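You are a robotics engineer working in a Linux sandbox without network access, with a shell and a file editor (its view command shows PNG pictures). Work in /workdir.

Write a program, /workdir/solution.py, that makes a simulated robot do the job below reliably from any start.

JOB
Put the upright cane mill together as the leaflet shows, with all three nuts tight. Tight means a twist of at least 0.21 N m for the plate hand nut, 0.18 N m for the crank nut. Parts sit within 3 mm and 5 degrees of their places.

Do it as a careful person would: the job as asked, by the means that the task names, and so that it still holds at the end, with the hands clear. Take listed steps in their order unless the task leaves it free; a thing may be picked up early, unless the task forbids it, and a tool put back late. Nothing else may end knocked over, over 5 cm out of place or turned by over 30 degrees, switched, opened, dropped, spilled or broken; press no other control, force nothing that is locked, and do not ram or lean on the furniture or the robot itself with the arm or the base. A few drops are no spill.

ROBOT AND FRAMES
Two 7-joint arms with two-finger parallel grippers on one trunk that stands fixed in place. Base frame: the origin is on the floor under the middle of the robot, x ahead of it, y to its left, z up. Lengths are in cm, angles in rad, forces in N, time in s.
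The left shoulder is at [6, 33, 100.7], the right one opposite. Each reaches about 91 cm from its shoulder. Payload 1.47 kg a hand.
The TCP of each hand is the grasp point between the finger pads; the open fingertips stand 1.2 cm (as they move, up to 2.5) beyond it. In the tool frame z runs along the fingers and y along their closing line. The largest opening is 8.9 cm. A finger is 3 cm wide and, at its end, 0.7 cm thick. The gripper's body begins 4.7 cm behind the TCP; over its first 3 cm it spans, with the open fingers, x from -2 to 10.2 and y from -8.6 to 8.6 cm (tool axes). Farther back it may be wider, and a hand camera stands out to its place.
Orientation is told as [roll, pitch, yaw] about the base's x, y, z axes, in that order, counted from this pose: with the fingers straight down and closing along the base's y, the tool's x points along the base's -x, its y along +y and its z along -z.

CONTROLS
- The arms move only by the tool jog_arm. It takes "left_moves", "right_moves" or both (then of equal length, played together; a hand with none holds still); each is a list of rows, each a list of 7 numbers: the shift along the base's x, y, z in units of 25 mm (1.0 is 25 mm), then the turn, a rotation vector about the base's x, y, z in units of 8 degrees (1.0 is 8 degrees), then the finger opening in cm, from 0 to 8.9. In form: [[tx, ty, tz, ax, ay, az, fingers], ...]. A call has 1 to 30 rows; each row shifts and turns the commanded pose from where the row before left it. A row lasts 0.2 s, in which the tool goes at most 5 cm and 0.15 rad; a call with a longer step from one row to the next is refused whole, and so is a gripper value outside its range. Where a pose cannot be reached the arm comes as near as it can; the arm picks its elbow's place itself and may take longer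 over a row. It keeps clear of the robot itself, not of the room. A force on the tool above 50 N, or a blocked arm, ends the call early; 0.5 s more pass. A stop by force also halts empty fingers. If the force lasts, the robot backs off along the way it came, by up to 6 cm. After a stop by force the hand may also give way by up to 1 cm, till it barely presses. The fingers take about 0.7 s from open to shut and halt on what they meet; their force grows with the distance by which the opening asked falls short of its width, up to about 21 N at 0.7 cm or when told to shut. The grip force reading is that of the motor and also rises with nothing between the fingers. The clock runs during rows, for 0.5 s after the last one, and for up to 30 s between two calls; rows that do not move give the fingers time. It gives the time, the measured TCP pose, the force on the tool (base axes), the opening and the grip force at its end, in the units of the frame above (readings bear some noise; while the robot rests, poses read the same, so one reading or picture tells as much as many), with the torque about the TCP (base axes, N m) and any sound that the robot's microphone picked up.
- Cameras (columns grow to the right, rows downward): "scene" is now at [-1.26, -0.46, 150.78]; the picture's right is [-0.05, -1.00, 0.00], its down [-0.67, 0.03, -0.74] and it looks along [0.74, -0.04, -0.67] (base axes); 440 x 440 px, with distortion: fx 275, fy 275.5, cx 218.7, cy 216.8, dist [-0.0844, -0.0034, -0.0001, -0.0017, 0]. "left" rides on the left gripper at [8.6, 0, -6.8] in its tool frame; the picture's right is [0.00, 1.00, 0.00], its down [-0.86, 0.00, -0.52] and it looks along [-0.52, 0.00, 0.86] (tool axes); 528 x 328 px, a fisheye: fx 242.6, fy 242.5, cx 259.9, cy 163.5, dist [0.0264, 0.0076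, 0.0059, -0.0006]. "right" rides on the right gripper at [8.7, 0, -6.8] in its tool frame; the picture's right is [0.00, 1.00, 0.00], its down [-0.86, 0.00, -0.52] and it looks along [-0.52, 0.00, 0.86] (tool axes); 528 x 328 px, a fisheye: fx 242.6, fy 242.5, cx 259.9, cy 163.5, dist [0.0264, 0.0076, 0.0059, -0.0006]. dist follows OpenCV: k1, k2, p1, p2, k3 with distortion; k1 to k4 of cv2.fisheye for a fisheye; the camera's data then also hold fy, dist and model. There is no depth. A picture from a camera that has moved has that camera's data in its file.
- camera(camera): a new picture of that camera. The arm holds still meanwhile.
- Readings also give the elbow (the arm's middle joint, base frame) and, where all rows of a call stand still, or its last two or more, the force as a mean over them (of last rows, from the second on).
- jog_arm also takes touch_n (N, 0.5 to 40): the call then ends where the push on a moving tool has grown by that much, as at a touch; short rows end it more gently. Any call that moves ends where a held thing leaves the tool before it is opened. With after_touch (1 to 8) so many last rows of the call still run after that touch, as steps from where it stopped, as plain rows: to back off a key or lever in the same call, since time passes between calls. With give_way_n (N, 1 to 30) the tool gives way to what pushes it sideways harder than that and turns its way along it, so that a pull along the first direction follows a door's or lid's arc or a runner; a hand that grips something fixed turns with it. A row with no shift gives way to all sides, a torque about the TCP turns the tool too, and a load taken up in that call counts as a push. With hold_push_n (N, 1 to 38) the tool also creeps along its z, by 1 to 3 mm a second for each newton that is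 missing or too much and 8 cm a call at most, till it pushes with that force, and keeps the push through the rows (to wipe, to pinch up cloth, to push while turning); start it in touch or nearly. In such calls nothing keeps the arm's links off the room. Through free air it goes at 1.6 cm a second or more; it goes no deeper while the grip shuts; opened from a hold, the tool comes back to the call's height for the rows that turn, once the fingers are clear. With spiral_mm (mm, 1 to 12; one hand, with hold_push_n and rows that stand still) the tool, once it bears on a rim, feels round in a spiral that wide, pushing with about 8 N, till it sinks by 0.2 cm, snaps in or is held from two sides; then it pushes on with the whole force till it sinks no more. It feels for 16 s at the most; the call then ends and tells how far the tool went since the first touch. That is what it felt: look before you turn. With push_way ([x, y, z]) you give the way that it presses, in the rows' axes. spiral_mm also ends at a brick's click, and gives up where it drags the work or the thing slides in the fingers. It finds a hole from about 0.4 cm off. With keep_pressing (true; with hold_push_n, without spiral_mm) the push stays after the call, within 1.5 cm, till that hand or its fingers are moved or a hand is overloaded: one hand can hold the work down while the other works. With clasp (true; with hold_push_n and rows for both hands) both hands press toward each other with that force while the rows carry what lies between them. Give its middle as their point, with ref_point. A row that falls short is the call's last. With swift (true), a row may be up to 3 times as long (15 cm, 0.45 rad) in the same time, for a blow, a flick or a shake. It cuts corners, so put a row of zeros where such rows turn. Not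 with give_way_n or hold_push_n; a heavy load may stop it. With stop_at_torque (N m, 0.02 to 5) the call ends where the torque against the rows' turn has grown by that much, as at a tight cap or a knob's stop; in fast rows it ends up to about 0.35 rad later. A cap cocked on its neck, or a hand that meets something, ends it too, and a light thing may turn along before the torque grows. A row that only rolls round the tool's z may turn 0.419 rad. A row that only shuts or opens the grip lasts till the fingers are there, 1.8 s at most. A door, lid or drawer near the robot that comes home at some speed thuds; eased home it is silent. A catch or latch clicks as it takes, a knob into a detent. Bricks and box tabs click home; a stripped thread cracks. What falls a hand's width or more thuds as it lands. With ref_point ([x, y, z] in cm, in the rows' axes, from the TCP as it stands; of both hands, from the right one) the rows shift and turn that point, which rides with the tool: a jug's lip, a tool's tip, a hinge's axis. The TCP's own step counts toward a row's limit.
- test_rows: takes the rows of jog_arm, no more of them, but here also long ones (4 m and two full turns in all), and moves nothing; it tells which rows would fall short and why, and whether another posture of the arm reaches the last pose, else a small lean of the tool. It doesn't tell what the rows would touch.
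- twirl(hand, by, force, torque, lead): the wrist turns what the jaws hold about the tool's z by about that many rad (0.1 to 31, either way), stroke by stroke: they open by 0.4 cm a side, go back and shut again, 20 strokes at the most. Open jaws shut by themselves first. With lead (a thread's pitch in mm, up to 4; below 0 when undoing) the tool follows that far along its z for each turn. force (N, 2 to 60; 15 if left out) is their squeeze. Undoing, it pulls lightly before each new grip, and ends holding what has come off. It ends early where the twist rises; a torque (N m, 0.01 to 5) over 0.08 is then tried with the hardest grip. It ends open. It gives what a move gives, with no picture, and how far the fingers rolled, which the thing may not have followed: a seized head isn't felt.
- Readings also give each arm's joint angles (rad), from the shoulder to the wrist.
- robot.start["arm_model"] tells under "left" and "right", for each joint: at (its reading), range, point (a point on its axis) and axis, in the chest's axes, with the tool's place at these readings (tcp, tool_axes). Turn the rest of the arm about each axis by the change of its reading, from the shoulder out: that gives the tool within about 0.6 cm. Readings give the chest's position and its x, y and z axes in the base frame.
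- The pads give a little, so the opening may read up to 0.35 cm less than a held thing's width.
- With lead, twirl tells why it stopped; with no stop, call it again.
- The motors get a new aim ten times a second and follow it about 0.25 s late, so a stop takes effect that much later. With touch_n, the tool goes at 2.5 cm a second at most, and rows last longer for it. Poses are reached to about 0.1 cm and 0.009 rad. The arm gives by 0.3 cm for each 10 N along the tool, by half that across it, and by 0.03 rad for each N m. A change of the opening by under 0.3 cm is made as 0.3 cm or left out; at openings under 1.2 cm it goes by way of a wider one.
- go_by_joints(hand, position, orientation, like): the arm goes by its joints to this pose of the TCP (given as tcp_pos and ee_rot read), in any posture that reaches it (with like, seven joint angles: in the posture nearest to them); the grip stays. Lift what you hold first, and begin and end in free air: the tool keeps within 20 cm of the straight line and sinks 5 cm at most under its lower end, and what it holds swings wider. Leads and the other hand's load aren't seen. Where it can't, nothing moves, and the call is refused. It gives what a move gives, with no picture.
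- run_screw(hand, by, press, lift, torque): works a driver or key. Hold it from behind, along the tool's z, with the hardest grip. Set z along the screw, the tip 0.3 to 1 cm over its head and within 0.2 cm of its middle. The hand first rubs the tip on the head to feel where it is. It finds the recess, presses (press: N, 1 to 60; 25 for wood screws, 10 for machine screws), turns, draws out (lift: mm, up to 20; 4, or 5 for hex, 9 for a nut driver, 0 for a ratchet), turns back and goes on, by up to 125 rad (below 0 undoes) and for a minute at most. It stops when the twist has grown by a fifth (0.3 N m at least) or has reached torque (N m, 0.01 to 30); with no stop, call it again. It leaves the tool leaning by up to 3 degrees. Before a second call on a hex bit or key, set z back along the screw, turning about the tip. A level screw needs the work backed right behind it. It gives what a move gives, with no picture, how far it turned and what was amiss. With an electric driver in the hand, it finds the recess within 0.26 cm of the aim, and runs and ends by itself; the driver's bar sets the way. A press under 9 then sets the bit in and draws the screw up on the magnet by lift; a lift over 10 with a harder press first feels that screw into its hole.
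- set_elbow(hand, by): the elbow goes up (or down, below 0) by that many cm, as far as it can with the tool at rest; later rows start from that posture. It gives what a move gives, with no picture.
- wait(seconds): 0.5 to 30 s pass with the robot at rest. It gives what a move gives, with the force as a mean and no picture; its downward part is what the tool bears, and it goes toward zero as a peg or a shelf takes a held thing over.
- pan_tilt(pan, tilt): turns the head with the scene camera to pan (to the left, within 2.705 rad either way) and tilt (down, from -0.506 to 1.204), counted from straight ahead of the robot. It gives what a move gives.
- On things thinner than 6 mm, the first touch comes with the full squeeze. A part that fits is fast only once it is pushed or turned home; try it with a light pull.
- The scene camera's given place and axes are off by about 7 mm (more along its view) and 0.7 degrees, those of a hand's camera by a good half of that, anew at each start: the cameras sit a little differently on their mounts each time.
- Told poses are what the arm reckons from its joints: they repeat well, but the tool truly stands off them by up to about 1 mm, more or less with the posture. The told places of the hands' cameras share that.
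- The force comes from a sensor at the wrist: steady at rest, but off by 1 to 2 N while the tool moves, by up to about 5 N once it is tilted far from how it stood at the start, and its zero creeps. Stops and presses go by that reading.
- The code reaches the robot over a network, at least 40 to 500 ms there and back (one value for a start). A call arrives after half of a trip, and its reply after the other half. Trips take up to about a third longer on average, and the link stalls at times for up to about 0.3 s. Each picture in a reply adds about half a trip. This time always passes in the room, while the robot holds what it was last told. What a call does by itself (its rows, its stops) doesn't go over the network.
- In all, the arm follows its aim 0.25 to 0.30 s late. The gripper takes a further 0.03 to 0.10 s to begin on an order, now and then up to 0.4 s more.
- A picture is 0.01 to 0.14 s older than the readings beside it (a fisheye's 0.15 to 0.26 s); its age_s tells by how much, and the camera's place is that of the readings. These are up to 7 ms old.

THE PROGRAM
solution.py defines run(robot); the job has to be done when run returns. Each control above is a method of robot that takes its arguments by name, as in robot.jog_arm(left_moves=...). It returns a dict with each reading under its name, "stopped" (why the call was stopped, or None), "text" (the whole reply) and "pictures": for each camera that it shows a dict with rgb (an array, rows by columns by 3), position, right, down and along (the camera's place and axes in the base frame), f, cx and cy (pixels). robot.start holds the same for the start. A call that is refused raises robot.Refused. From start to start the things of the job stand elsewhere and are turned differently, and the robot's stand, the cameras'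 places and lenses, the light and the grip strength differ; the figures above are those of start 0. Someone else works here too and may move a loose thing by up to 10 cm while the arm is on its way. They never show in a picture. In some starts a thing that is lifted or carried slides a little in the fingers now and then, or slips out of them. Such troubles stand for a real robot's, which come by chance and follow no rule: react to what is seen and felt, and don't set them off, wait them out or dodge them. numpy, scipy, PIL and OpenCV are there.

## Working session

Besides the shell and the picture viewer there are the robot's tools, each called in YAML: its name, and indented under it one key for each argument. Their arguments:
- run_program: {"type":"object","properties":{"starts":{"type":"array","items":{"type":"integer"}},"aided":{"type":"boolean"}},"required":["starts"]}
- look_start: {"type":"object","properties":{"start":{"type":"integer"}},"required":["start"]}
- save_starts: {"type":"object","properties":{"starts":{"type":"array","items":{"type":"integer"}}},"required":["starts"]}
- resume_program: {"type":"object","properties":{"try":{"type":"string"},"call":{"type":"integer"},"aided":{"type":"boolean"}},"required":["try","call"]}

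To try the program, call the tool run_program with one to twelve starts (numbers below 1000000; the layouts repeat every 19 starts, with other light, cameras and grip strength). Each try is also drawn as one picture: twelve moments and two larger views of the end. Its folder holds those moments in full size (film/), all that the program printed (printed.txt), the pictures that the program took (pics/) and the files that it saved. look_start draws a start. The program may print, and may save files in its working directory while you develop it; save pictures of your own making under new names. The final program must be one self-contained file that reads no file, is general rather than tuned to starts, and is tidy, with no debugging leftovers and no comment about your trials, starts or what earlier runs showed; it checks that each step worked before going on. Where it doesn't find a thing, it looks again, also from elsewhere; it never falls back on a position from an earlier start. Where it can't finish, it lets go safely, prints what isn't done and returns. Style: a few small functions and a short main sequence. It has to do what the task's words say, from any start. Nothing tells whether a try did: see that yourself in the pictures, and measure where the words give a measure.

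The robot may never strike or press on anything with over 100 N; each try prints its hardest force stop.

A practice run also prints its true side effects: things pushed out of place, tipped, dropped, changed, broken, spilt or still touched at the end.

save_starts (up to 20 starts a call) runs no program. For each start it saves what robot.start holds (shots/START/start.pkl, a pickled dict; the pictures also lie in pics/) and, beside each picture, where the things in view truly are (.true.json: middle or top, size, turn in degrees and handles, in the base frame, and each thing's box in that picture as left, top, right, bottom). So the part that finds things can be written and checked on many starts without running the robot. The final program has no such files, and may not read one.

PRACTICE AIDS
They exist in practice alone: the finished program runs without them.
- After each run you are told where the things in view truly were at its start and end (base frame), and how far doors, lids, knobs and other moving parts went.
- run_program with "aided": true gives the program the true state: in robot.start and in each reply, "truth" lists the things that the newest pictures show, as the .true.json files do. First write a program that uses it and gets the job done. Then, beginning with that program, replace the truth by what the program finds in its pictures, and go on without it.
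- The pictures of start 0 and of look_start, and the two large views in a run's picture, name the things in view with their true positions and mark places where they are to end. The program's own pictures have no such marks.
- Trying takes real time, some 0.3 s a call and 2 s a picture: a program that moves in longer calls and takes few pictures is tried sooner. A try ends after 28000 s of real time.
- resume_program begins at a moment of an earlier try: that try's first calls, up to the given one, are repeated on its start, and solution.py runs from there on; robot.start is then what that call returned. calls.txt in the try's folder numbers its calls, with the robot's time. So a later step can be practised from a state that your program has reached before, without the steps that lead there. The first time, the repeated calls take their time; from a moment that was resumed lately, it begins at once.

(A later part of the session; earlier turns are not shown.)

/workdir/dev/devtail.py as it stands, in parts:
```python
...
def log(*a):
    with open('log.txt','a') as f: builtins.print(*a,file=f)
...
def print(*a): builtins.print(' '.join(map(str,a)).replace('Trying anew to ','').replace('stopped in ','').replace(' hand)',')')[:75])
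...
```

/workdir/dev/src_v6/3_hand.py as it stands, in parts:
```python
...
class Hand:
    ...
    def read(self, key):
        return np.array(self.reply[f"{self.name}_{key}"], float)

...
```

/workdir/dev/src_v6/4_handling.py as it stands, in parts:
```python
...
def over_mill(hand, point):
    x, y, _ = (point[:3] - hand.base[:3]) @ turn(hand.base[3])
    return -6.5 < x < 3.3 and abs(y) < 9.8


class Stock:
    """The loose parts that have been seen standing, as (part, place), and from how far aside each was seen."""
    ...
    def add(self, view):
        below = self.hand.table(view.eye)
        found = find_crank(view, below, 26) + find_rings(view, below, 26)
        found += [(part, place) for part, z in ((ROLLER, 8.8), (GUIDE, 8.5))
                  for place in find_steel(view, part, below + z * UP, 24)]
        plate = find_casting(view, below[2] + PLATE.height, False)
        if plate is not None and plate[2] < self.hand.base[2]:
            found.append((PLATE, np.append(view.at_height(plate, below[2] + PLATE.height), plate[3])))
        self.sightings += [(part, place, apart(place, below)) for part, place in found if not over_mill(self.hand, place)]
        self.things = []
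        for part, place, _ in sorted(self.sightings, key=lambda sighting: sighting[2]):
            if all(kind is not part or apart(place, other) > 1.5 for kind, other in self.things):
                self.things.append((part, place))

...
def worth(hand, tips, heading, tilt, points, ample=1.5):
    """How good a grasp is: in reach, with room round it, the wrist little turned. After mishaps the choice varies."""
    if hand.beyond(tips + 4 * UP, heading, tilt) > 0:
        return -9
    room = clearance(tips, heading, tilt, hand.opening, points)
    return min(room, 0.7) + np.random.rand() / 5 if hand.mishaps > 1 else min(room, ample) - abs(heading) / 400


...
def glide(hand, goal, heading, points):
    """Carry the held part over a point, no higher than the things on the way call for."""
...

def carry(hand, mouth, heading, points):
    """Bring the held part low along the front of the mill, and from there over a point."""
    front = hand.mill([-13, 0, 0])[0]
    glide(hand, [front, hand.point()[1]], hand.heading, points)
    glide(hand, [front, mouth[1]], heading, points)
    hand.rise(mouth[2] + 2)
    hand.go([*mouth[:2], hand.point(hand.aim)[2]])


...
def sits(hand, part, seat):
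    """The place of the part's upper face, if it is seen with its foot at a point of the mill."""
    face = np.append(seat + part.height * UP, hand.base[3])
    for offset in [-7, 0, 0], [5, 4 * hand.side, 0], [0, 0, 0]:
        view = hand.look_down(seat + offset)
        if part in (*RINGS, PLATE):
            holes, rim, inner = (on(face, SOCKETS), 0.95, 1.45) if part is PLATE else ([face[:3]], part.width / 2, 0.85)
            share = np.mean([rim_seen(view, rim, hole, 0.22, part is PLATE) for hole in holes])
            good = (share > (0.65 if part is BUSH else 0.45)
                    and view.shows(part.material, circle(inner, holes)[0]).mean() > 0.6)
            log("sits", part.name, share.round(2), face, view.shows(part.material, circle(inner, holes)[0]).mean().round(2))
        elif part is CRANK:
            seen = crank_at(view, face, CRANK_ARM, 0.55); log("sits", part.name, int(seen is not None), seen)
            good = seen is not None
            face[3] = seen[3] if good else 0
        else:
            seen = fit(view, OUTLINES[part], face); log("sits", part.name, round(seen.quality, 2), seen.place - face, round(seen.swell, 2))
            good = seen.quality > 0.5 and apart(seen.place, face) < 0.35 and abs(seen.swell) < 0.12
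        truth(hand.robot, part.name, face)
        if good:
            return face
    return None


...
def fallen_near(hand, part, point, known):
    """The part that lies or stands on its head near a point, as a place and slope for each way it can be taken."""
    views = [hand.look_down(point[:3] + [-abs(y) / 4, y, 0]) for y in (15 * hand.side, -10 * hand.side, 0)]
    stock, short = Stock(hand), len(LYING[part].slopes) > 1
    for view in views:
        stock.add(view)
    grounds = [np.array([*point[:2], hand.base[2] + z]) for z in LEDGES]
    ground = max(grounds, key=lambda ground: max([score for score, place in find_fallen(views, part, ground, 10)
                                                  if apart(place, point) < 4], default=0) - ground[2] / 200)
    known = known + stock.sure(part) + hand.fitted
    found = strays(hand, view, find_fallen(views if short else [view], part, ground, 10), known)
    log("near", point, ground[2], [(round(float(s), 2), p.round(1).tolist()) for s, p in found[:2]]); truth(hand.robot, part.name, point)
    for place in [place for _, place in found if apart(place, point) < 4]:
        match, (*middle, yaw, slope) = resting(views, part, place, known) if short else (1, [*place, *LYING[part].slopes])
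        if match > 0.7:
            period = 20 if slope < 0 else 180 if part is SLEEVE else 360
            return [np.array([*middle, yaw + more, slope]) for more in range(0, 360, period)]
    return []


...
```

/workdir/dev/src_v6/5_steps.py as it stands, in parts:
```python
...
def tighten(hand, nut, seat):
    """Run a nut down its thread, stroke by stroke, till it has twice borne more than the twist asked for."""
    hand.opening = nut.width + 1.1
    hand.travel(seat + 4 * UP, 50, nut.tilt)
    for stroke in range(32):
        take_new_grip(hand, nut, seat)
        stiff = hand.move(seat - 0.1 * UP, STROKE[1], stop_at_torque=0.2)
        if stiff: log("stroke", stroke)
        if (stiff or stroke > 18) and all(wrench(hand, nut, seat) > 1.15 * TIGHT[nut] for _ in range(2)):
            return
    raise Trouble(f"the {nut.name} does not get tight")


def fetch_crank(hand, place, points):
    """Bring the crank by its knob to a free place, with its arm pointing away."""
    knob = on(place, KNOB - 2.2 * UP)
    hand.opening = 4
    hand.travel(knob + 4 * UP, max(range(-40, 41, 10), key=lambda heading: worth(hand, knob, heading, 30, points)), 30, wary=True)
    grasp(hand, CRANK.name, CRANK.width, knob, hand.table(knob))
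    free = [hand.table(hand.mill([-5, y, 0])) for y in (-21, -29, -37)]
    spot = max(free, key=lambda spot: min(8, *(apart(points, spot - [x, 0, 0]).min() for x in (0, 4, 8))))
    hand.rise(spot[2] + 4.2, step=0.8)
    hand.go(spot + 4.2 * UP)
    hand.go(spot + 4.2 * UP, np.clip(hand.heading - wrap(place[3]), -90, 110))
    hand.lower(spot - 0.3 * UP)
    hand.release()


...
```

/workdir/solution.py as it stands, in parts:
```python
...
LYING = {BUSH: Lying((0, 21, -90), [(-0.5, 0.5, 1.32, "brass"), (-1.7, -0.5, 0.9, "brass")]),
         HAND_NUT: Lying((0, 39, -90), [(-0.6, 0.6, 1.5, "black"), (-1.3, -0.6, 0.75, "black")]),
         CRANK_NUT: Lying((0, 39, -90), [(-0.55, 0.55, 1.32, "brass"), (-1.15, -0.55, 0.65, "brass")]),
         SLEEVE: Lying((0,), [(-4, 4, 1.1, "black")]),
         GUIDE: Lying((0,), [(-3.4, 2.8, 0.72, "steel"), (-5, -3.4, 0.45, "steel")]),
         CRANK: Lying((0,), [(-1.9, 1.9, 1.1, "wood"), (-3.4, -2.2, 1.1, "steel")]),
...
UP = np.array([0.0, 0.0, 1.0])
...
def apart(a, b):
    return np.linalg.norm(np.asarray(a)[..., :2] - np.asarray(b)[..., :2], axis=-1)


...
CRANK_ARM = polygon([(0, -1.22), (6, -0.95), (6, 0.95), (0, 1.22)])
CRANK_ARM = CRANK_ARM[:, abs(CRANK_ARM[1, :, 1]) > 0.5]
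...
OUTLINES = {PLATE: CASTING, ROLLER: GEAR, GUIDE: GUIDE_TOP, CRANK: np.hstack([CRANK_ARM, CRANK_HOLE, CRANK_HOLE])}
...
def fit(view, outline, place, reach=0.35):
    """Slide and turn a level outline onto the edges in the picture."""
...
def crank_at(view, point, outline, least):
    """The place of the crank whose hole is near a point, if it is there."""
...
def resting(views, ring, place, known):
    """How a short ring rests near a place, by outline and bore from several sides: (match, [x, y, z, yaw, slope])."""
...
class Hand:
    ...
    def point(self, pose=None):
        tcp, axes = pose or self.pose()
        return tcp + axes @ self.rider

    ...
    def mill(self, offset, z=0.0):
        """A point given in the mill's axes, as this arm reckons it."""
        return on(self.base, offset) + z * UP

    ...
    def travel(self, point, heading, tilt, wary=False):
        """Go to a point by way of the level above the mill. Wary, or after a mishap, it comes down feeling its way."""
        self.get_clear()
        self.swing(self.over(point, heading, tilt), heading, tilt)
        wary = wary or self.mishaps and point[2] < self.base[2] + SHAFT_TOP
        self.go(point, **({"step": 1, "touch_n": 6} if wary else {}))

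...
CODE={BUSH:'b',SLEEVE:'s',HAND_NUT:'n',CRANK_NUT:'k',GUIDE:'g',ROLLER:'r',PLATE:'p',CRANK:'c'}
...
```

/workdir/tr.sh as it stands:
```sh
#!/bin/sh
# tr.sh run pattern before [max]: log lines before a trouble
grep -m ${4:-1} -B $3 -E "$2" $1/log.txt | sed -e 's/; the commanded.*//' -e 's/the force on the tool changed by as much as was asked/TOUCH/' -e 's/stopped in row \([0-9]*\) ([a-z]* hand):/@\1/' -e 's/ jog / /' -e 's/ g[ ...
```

View /workdir/runs/036_start66/film.png

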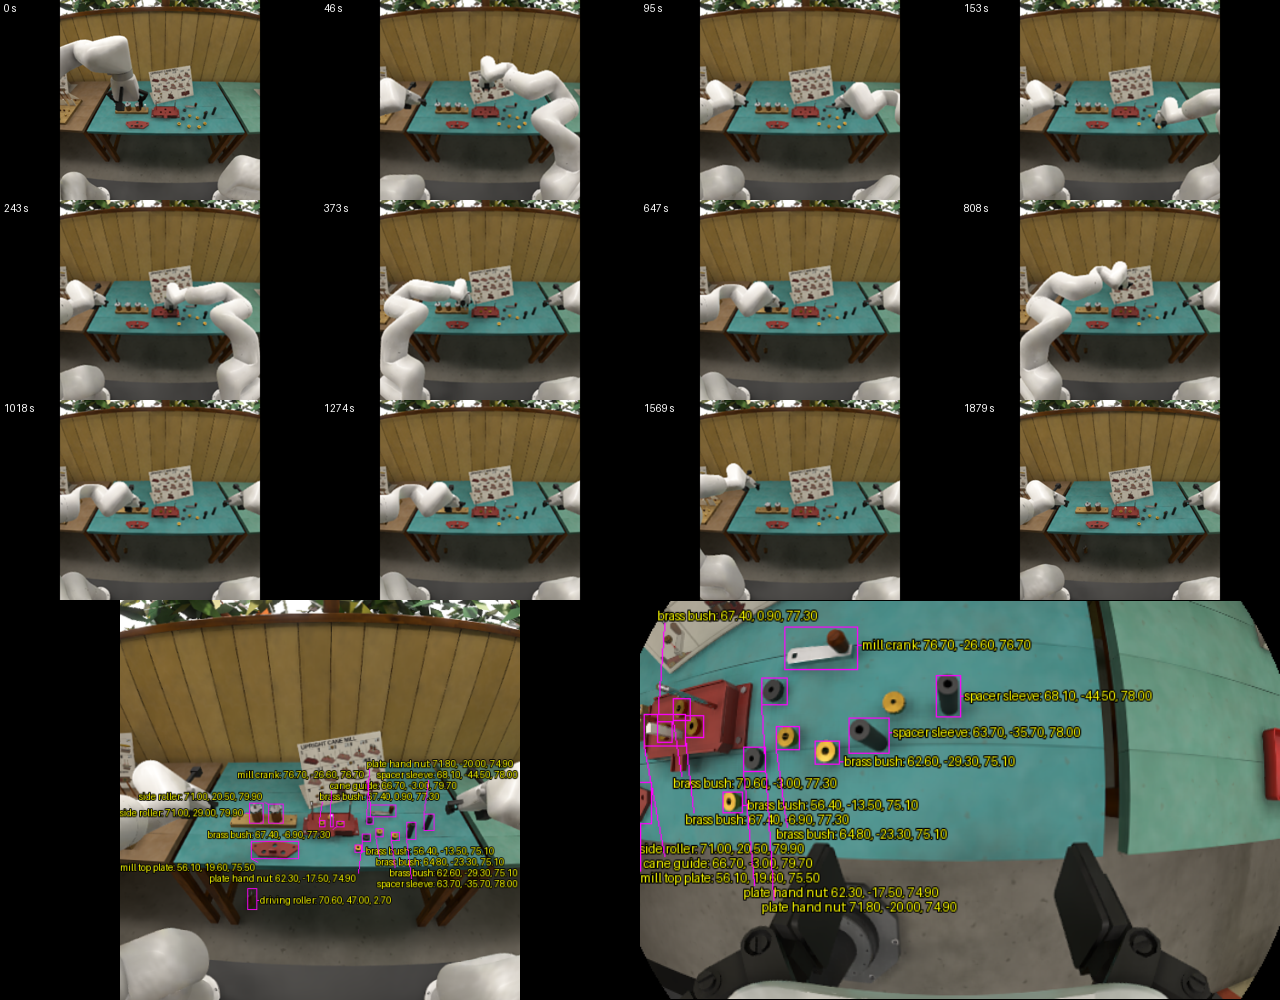

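```bash
cd /workdir && cat > dev/st6.py <<'E'
import glob,re,sys
for d in sorted(sum([glob.glob(f'runs/{p}_*') for p in sys.argv[1:]],[])):
    B=open(d+'/log.txt').read().split('STEP ')
    for a,b in zip(B,B[1:]):
        m=re.search(r'#(\d+) \w+ \w t\S+ \[(.*?)\].*held thing left',a)
        if not m: continue
        g=re.search(r'\n(shift|grasp [a-z ]+) ?\[(.*?)\]',b)
        print(d[5:],a.split('\n')[0][:16],'at',[round(float(v)) for v in m[2].split()],'->',g and (g[1][:5],[round(float(v),1) for v in g[2].split()]))
E
python3 dev/st6.py 025 027 033 034_start37 034_start5 036 | sed "s/'//g" | sort -k2,3 | cut -c1-100
```

```text
025_start35 bush 0 102 at [57, -16, 82] -> (shift, [69.3, 13.2, 74.6])
025_start37 bush 0 77 at [57, -7, 84] -> (shift, [68.7, 13.7, 74.6])
025_start40 bush 0 77 at [57, -7, 82] -> (shift, [69.1, 14.0, 74.8])
025_start41 bush 0 743 at [58, -9, 82] -> (grasp, [57.8, -13.9, 74.0])
027_start41 bush 0 52 at [57, -3, 82] -> (grasp, [58.3, -34.5, 74.0])
027_start49 bush 0 442 at [58, 0, 93] -> (grasp, [57.6, 1.2, 74.0])
033_start29 bush 0 611 at [57, -26, 81] -> (grasp, [57.8, -25.5, 73.9])
033_start40 bush 0 134 at [57, 1, 82] -> (grasp, [63.2, -31.2, 74.2])
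033_start41 bush 0 367 at [57, -3, 97] -> (grasp, [75.0, -32.4, 74.0])
033_start55 bush 0 504 at [66, 0, 94] -> (grasp, [55.8, 0.5, 74.8])
033_start58 bush 0 623 at [52, -31, 82] -> (grasp, [52.7, -30.9, 74.1])
033_start59 bush 0 52 at [57, -3, 82] -> (grasp, [51.9, -34.2, 73.9])
036_start62 bush 0 447 at [57, -7, 93] -> (grasp, [57.6, -7.0, 74.0])
036_start65 bush 0 418 at [57, -8, 84] -> (grasp, [57.6, -10.7, 74.0])
036_start66 bush 0 80 at [53, -28, 82] -> (grasp, [53.2, -28.4, 74.0])
036_start67 bush 0 52 at [52, -24, 82] -> (shift, [53.4, -23.5, 74.6])
036_start69 bush 0 349 at [57, -3, 91] -> (grasp, [58.3, -10.4, 74.0])
027_start40 bush 1 111 at [57, -23, 82] -> (grasp, [55.3, -23.9, 74.2])
033_start55 bush 1 521 at [56, 0, 81] -> (shift, [56.5, 0.8, 74.6])
033_start55 bush 3 849 at [55, 1, 80] -> (shift, [55.2, 0.7, 74.6])
033_start55 bush 4 1011 at [56, 1, 86] -> (shift, [58.7, 5.0, 74.6])
033_start55 bush 5 1082 at [57, 4, 84] -> (shift, [61.4, 2.3, 74.6])
025_start37 bush 6 309 at [57, -12, 81] -> (grasp, [64.3, -31.6, 74.0])
033_start58 cane guide 0 138 at [57, 14, 86] -> (shift, [52.7, 14.2, 74.7])
036_start65 crank 0 784 at [60, -24, 81] -> (grasp, [57.0, -23.8, 74.0])
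036_start70 crank 0 833 at [64, -24, 84] -> (grasp, [69.5, -23.9, 74.0])
025_start41 crank nut 0 1168 at [63, -31, 81] -> (shift, [62.3, -28.4, 74.6])
025_start41 crank nut 1 1181 at [62, -28, 81] -> (shift, [61.8, -29.2, 74.6])
036_start70 crank nut 0 933 at [58, -4, 94] -> (grasp, [57.5, -2.8, 74.0])
036_start70 crank nut 1 949 at [57, -2, 81] -> (shift, [56.8, -3.7, 74.6])
025_start29 plate hand nut 0 at [70, -24, 81] -> (grasp, [67.7, -23.9, 74.0])
027_start37 plate hand nut 0 at [57, -5, 81] -> (shift, [54.3, -12.4, 74.6])
033_start40 plate hand nut 0 at [61, -30, 81] -> (grasp, [66.5, -30.0, 74.2])
033_start57 plate hand nut 0 at [57, -17, 81] -> (shift, [57.1, -26.0, 74.7])
025_start37 roller 0 508 at [57, -3, 97] -> (grasp, [57.5, -3.0, 74.3])
025_start37 roller 0 614 at [70, 29, 89] -> (grasp, [71.0, 29.1, 74.3])
025_start41 roller 0 192 at [57, -3, 90] -> (shift, [57.3, -5.9, 75.3])
033_start29 roller 0 232 at [57, 2, 89] -> (shift, [55.1, 1.6, 75.2])
036_start66 roller 0 240 at [57, 37, 89] -> None
025_start37 roller 1 636 at [57, -2, 90] -> (shift, [56.5, -0.2, 75.3])
025_start41 spacer sleeve 0  at [68, 5, 99] -> (shift, [68.2, 9.6, 74.6])
027_start40 spacer sleeve 0  at [57, -34, 86] -> (shift, [57.8, -45.9, 74.8])
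027_start40 spacer sleeve 0  at [57, 5, 86] -> (shift, [55.3, -3.4, 74.8])
027_start40 spacer sleeve 2  at [57, -45, 92] -> (grasp, [56.0, 0.9, 74.2])
027_start41 spacer sleeve 0  at [57, -32, 86] -> (shift, [54.4, -44.9, 74.6])
027_start41 spacer sleeve 0  at [72, -43, 91] -> (grasp, [73.1, -43.1, 74.0])
027_start41 spacer sleeve 1  at [72, -43, 87] -> (grasp, [73.1, -43.0, 74.0])
027_start50 spacer sleeve 0  at [67, -45, 87] -> (shift, [64.2, -47.0, 74.7])
033_start50 spacer sleeve 0  at [66, -11, 99] -> (shift, [54.9, -14.1, 74.7])
033_start55 spacer sleeve 0  at [57, -39, 86] -> (shift, [64.3, -37.7, 74.6])
033_start57 spacer sleeve 0  at [57, -11, 86] -> (grasp, [57.6, -19.9, 74.1])
033_start58 spacer sleeve 0  at [67, 4, 98] -> (shift, [57.1, 5.7, 74.7])
036_start67 spacer sleeve 0  at [57, -9, 86] -> (grasp, [68.0, -45.8, 74.0])
036_start70 spacer sleeve 0  at [57, 5, 98] -> (grasp, [60.3, -44.5, 74.0])
033_start58 top plate 0 537 at [54, -2, 98] -> (grasp, [56.9, -3.0, 74.0])
036_start62 top plate 0 320 at [55, 21, 82] -> (grasp, [58.5, 20.2, 74.0])
```

```bash
cd /workdir && python3 - <<'E'
import glob,re,numpy as np
for d in sorted(glob.glob('runs/036_*')):
    T=open(d+'/log.txt').read();out=[]
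    for blk in T.split('STEP ')[1:]:
        w=[np.sort(np.array(x.split(),float)) for x in re.findall(r'wrench \[(.*?)\]',blk,re.S)]
        if w: out.append(' '.join(re.findall(r'stroke (\d+)',blk))+': '+' '.join(f'{x[-3]:.2f}/{x[-1]:.2f}' for x in w))
    print(d[-2:],' | '.join(out))
E
./tr.sh runs/036_start60 TROUBLE 12 1 170; grep -A3 "closer top" runs/036_start60/log.txt | grep closer
```

```text
60 16: 0.41/0.51 0.34/0.46 | 16: 0.42/0.48 0.42/0.45 | 16: 0.22/0.29 0.36/0.40
61 16: 0.50/0.53 0.39/0.44 | 16: 0.46/0.54 0.36/0.48 | 16: 0.22/0.25 0.32/0.35
62 16: 0.36/0.38 0.31/0.42 | 16: 0.33/0.52 0.32/0.37 | 16: 0.23/0.24 0.30/0.31
63 16: 0.42/0.44 0.49/0.54 | 16: 0.41/0.48 0.50/0.62 | 17: 0.42/0.45 0.40/0.44
64 16: 0.49/0.62 0.48/0.56 | 16: 0.39/0.61 0.44/0.47 | 16 17: 0.20/0.22 0.38/0.42 0.41/0.42
65 16: 0.33/0.48 0.33/0.45 | 16: 0.42/0.45 0.32/0.37 | 16: 0.32/0.33 0.33/0.39
66 
67 16: 0.32/0.47 0.51/0.65 | 16: 0.38/0.57 0.50/0.59 | 17: 0.36/0.40 0.40/0.41
68 16: 0.34/0.38 0.41/0.49 | 16: 0.39/0.48 0.39/0.47 | 16: 0.24/0.26 0.37/0.41
69 15: 0.37/0.48 0.39/0.51 | 16: 0.41/0.56 0.33/0.35 | 16: 0.21/0.23 0.34/0.36
70 16: 0.38/0.48 0.37/0.47 | 16: 0.39/0.53 0.41/0.50 | 16: 0.25/0.25 0.40/0.44
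71 16: 0.48/0.55 0.39/0.46 | 16: 0.48/0.52 0.45/0.55 | 17: 0.36/0.40 0.42/0.45
  #325 l t629.4 [64.57 24.79 99.55] [-0.002 0.543 3.141] F[0.5 -0.1 0.7] w8.88 
  #326 camera left
survey 1 p p
  #327 go_ l t634.2 [60.0 25.37 99.78] [0.001 0.351 1.69] F[-1.8 0.3 -1.4] w8.88  q [-0.133, 0.195, 0.152, 1.758, 0.349, 1.166, -1.571]
  #328 l t636.6 [60.0 25.42 84.37] [0.002 0.351 1.693] F[-1.7 0.5 -1.3] w8.88 
  #329 camera left
closer top plate [60.66 19.67 75.04  6.68] 0.02 0.98
  #330 l t640.1 [60.07 25.42 99.81] [0.002 0.351 1.693] F[-1.8 0.4 -1.7] w3.0 
  #331 go_ l t641.2 [57.08 20.1 99.77] [0.0 0.349 1.691] F[-1.7 0.2 -1.2] w3.0  q [-0.136, 0.106, 0.264, 1.878, 0.351, 1.098, -1.477]
  #332 l t649.8 [57.09 20.05 81.33] [0.0 0.349 1.689] F[-2.1 0.1 -1.1] w3.0 {'touch_n': 6}
  #333 l t652.4 [57.09 20.07 78.1] [0.0 0.349 1.689] F[-1.5 0.2 -0.9] w3.0 {'touch_n': 6}
  #334 l t654.4 [57.08 20.08 78.1] [0.0 0.349 1.689] F[-1.5 0.3 -1.1] w0.0 
TROUBLE the top plate is not between the fingers 334
closer top plate [60.66 19.67 75.04  6.68] 0.02 0.98
closer top plate [63.87 25.3  75.04  6.25] 0.02 0.99
```

```bash
cd /workdir && python3 - <<'E'
def edit(p,*pairs):
    s=open(p).read()
    for a,b in pairs:
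        assert s.count(a)==1,a
        s=s.replace(a,b)
    open(p,'w').write(s)
edit('src/4_handling.py',
('''def carry(hand, mouth, heading, points):
    """Bring the held part low along the front of the mill, and from there over a point."""
    front = hand.mill([-13, 0, 0])[0]
    glide(hand, [front, hand.point()[1]], hand.heading, points)
    glide(hand, [front, mouth[1]], heading, points)
''','''def lane(hand, point):
    """The point abreast of this one on a way that passes before the mill and bends away from the table's edge."""
    front, bend = hand.base[0] - 13, max(0, abs(point[1] - hand.base[1]) - 10) / 5
    return [np.clip(point[0], front, front + bend), point[1]]


def carry(hand, mouth, heading, points):
    """Bring the held part low along the lane, and from there over a point."""
    glide(hand, lane(hand, hand.point()), hand.heading, points)
    glide(hand, lane(hand, mouth), heading, points)
'''),
('''            seen = crank_at(view, face, CRANK_ARM, 0.55); log("sits", part.name, int(seen is not None), seen)
''','''            seen = crank_at(view, face, CRANK_ARM, 0.55)
            log("sits", part.name, int(seen is not None), seen)
'''),
('''            seen = fit(view, OUTLINES[part], face); log(''','''            seen = fit(view, OUTLINES[part], face)
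            log('''),
('''        self.sightings += [(part, place, apart(place, below)) for part, place in found if not over_mill(self.hand, place)]
''','''        self.sightings += [(part, place, apart(place, below)) for part, place in found
                           if not over_mill(self.hand, place)]
'''))
edit('src/5_steps.py',
('''        if stiff: log("stroke", stroke)
''','''        log("stroke", stroke) if stiff else None
'''),
('''    hand.travel(knob + 4 * UP, max(range(-40, 41, 10), key=lambda heading: worth(hand, knob, heading, 30, points)), 30, wary=True)
''','''    best = max(range(-40, 41, 10), key=lambda heading: worth(hand, knob, heading, 30, points))
    hand.travel(knob + 4 * UP, best, 30, wary=True)
'''))
E
cat > final.sh <<'E'
#!/bin/sh
cd /workdir; cat src/*.py | grep -vE '^ *(log|truth)\(' > solution.py; python3 -m py_compile solution.py; awk 'length>120{print FILENAME": "FNR": too long"}' solution.py; grep -nE '\b(truth|CODE)\b|[^.]log\(' solution.py; python3 -m pyflakes solution.py 2>/dev/null; wc -l solution.py
E
chmod +x final.sh; ./final.sh; grep -n -B3 -A2 "^# ------" solution.py | head -50
```

```text
solution.py: 861: too long
1191 solution.py
88-    return np.linalg.norm(np.asarray(a)[..., :2] - np.asarray(b)[..., :2], axis=-1)
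89-
90-
91:# ---------------------------------------------------------------- seeing
92-
93-def blur(image, width):
--
417-    return max(found)
418-
419-
420:# ---------------------------------------------------------------- moving
421-
422-class Hand:
--
640-    return min(np.max([back - x, x - front, abs(y) - side, z + low], axis=0).min() for back, front, side, low in blocks)
641-
642-
643:# ---------------------------------------------------------------- handling parts
644-
645-def lookouts(hand):
--
838-    hand.get_clear()
839-
840-
841:# ---------------------------------------------------------------- picking up what has fallen
842-
843-def strays(hand, view, hints, known):
--
940-        places = fallen_near(hand, part, spot, [])
941-        if not places:
942-            return
943:# ---------------------------------------------------------------- the steps
944-
945-def fit_ring(hand, ring, seat, mouth, heading):
```

```bash
cd /workdir && python3 - <<'E'
def edit(p,*pairs):
    s=open(p).read()
    for a,b in pairs:
        assert s.count(a)==1,a
        s=s.replace(a,b)
    open(p,'w').write(s.rstrip('\n')+'\n\n\n')
edit('src/4_handling.py',
('''        match, (*middle, yaw, slope) = resting(views, part, place, known) if short else (1, [*place, *LYING[part].slopes])
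''','''        match, (*middle, yaw, slope) = resting(views, part, place, known) if short else (1, [*place, *slopes])
'''),
('''    stock, short = Stock(hand), len(LYING[part].slopes) > 1
''','''    stock, slopes = Stock(hand), LYING[part].slopes
    short = len(slopes) > 1
'''))
E
./final.sh; cp -r src dev/src_v7; md5sum solution.py
```

```text
1194 solution.py
f50d72e3a5d15590633af255325b33e9  solution.py
```

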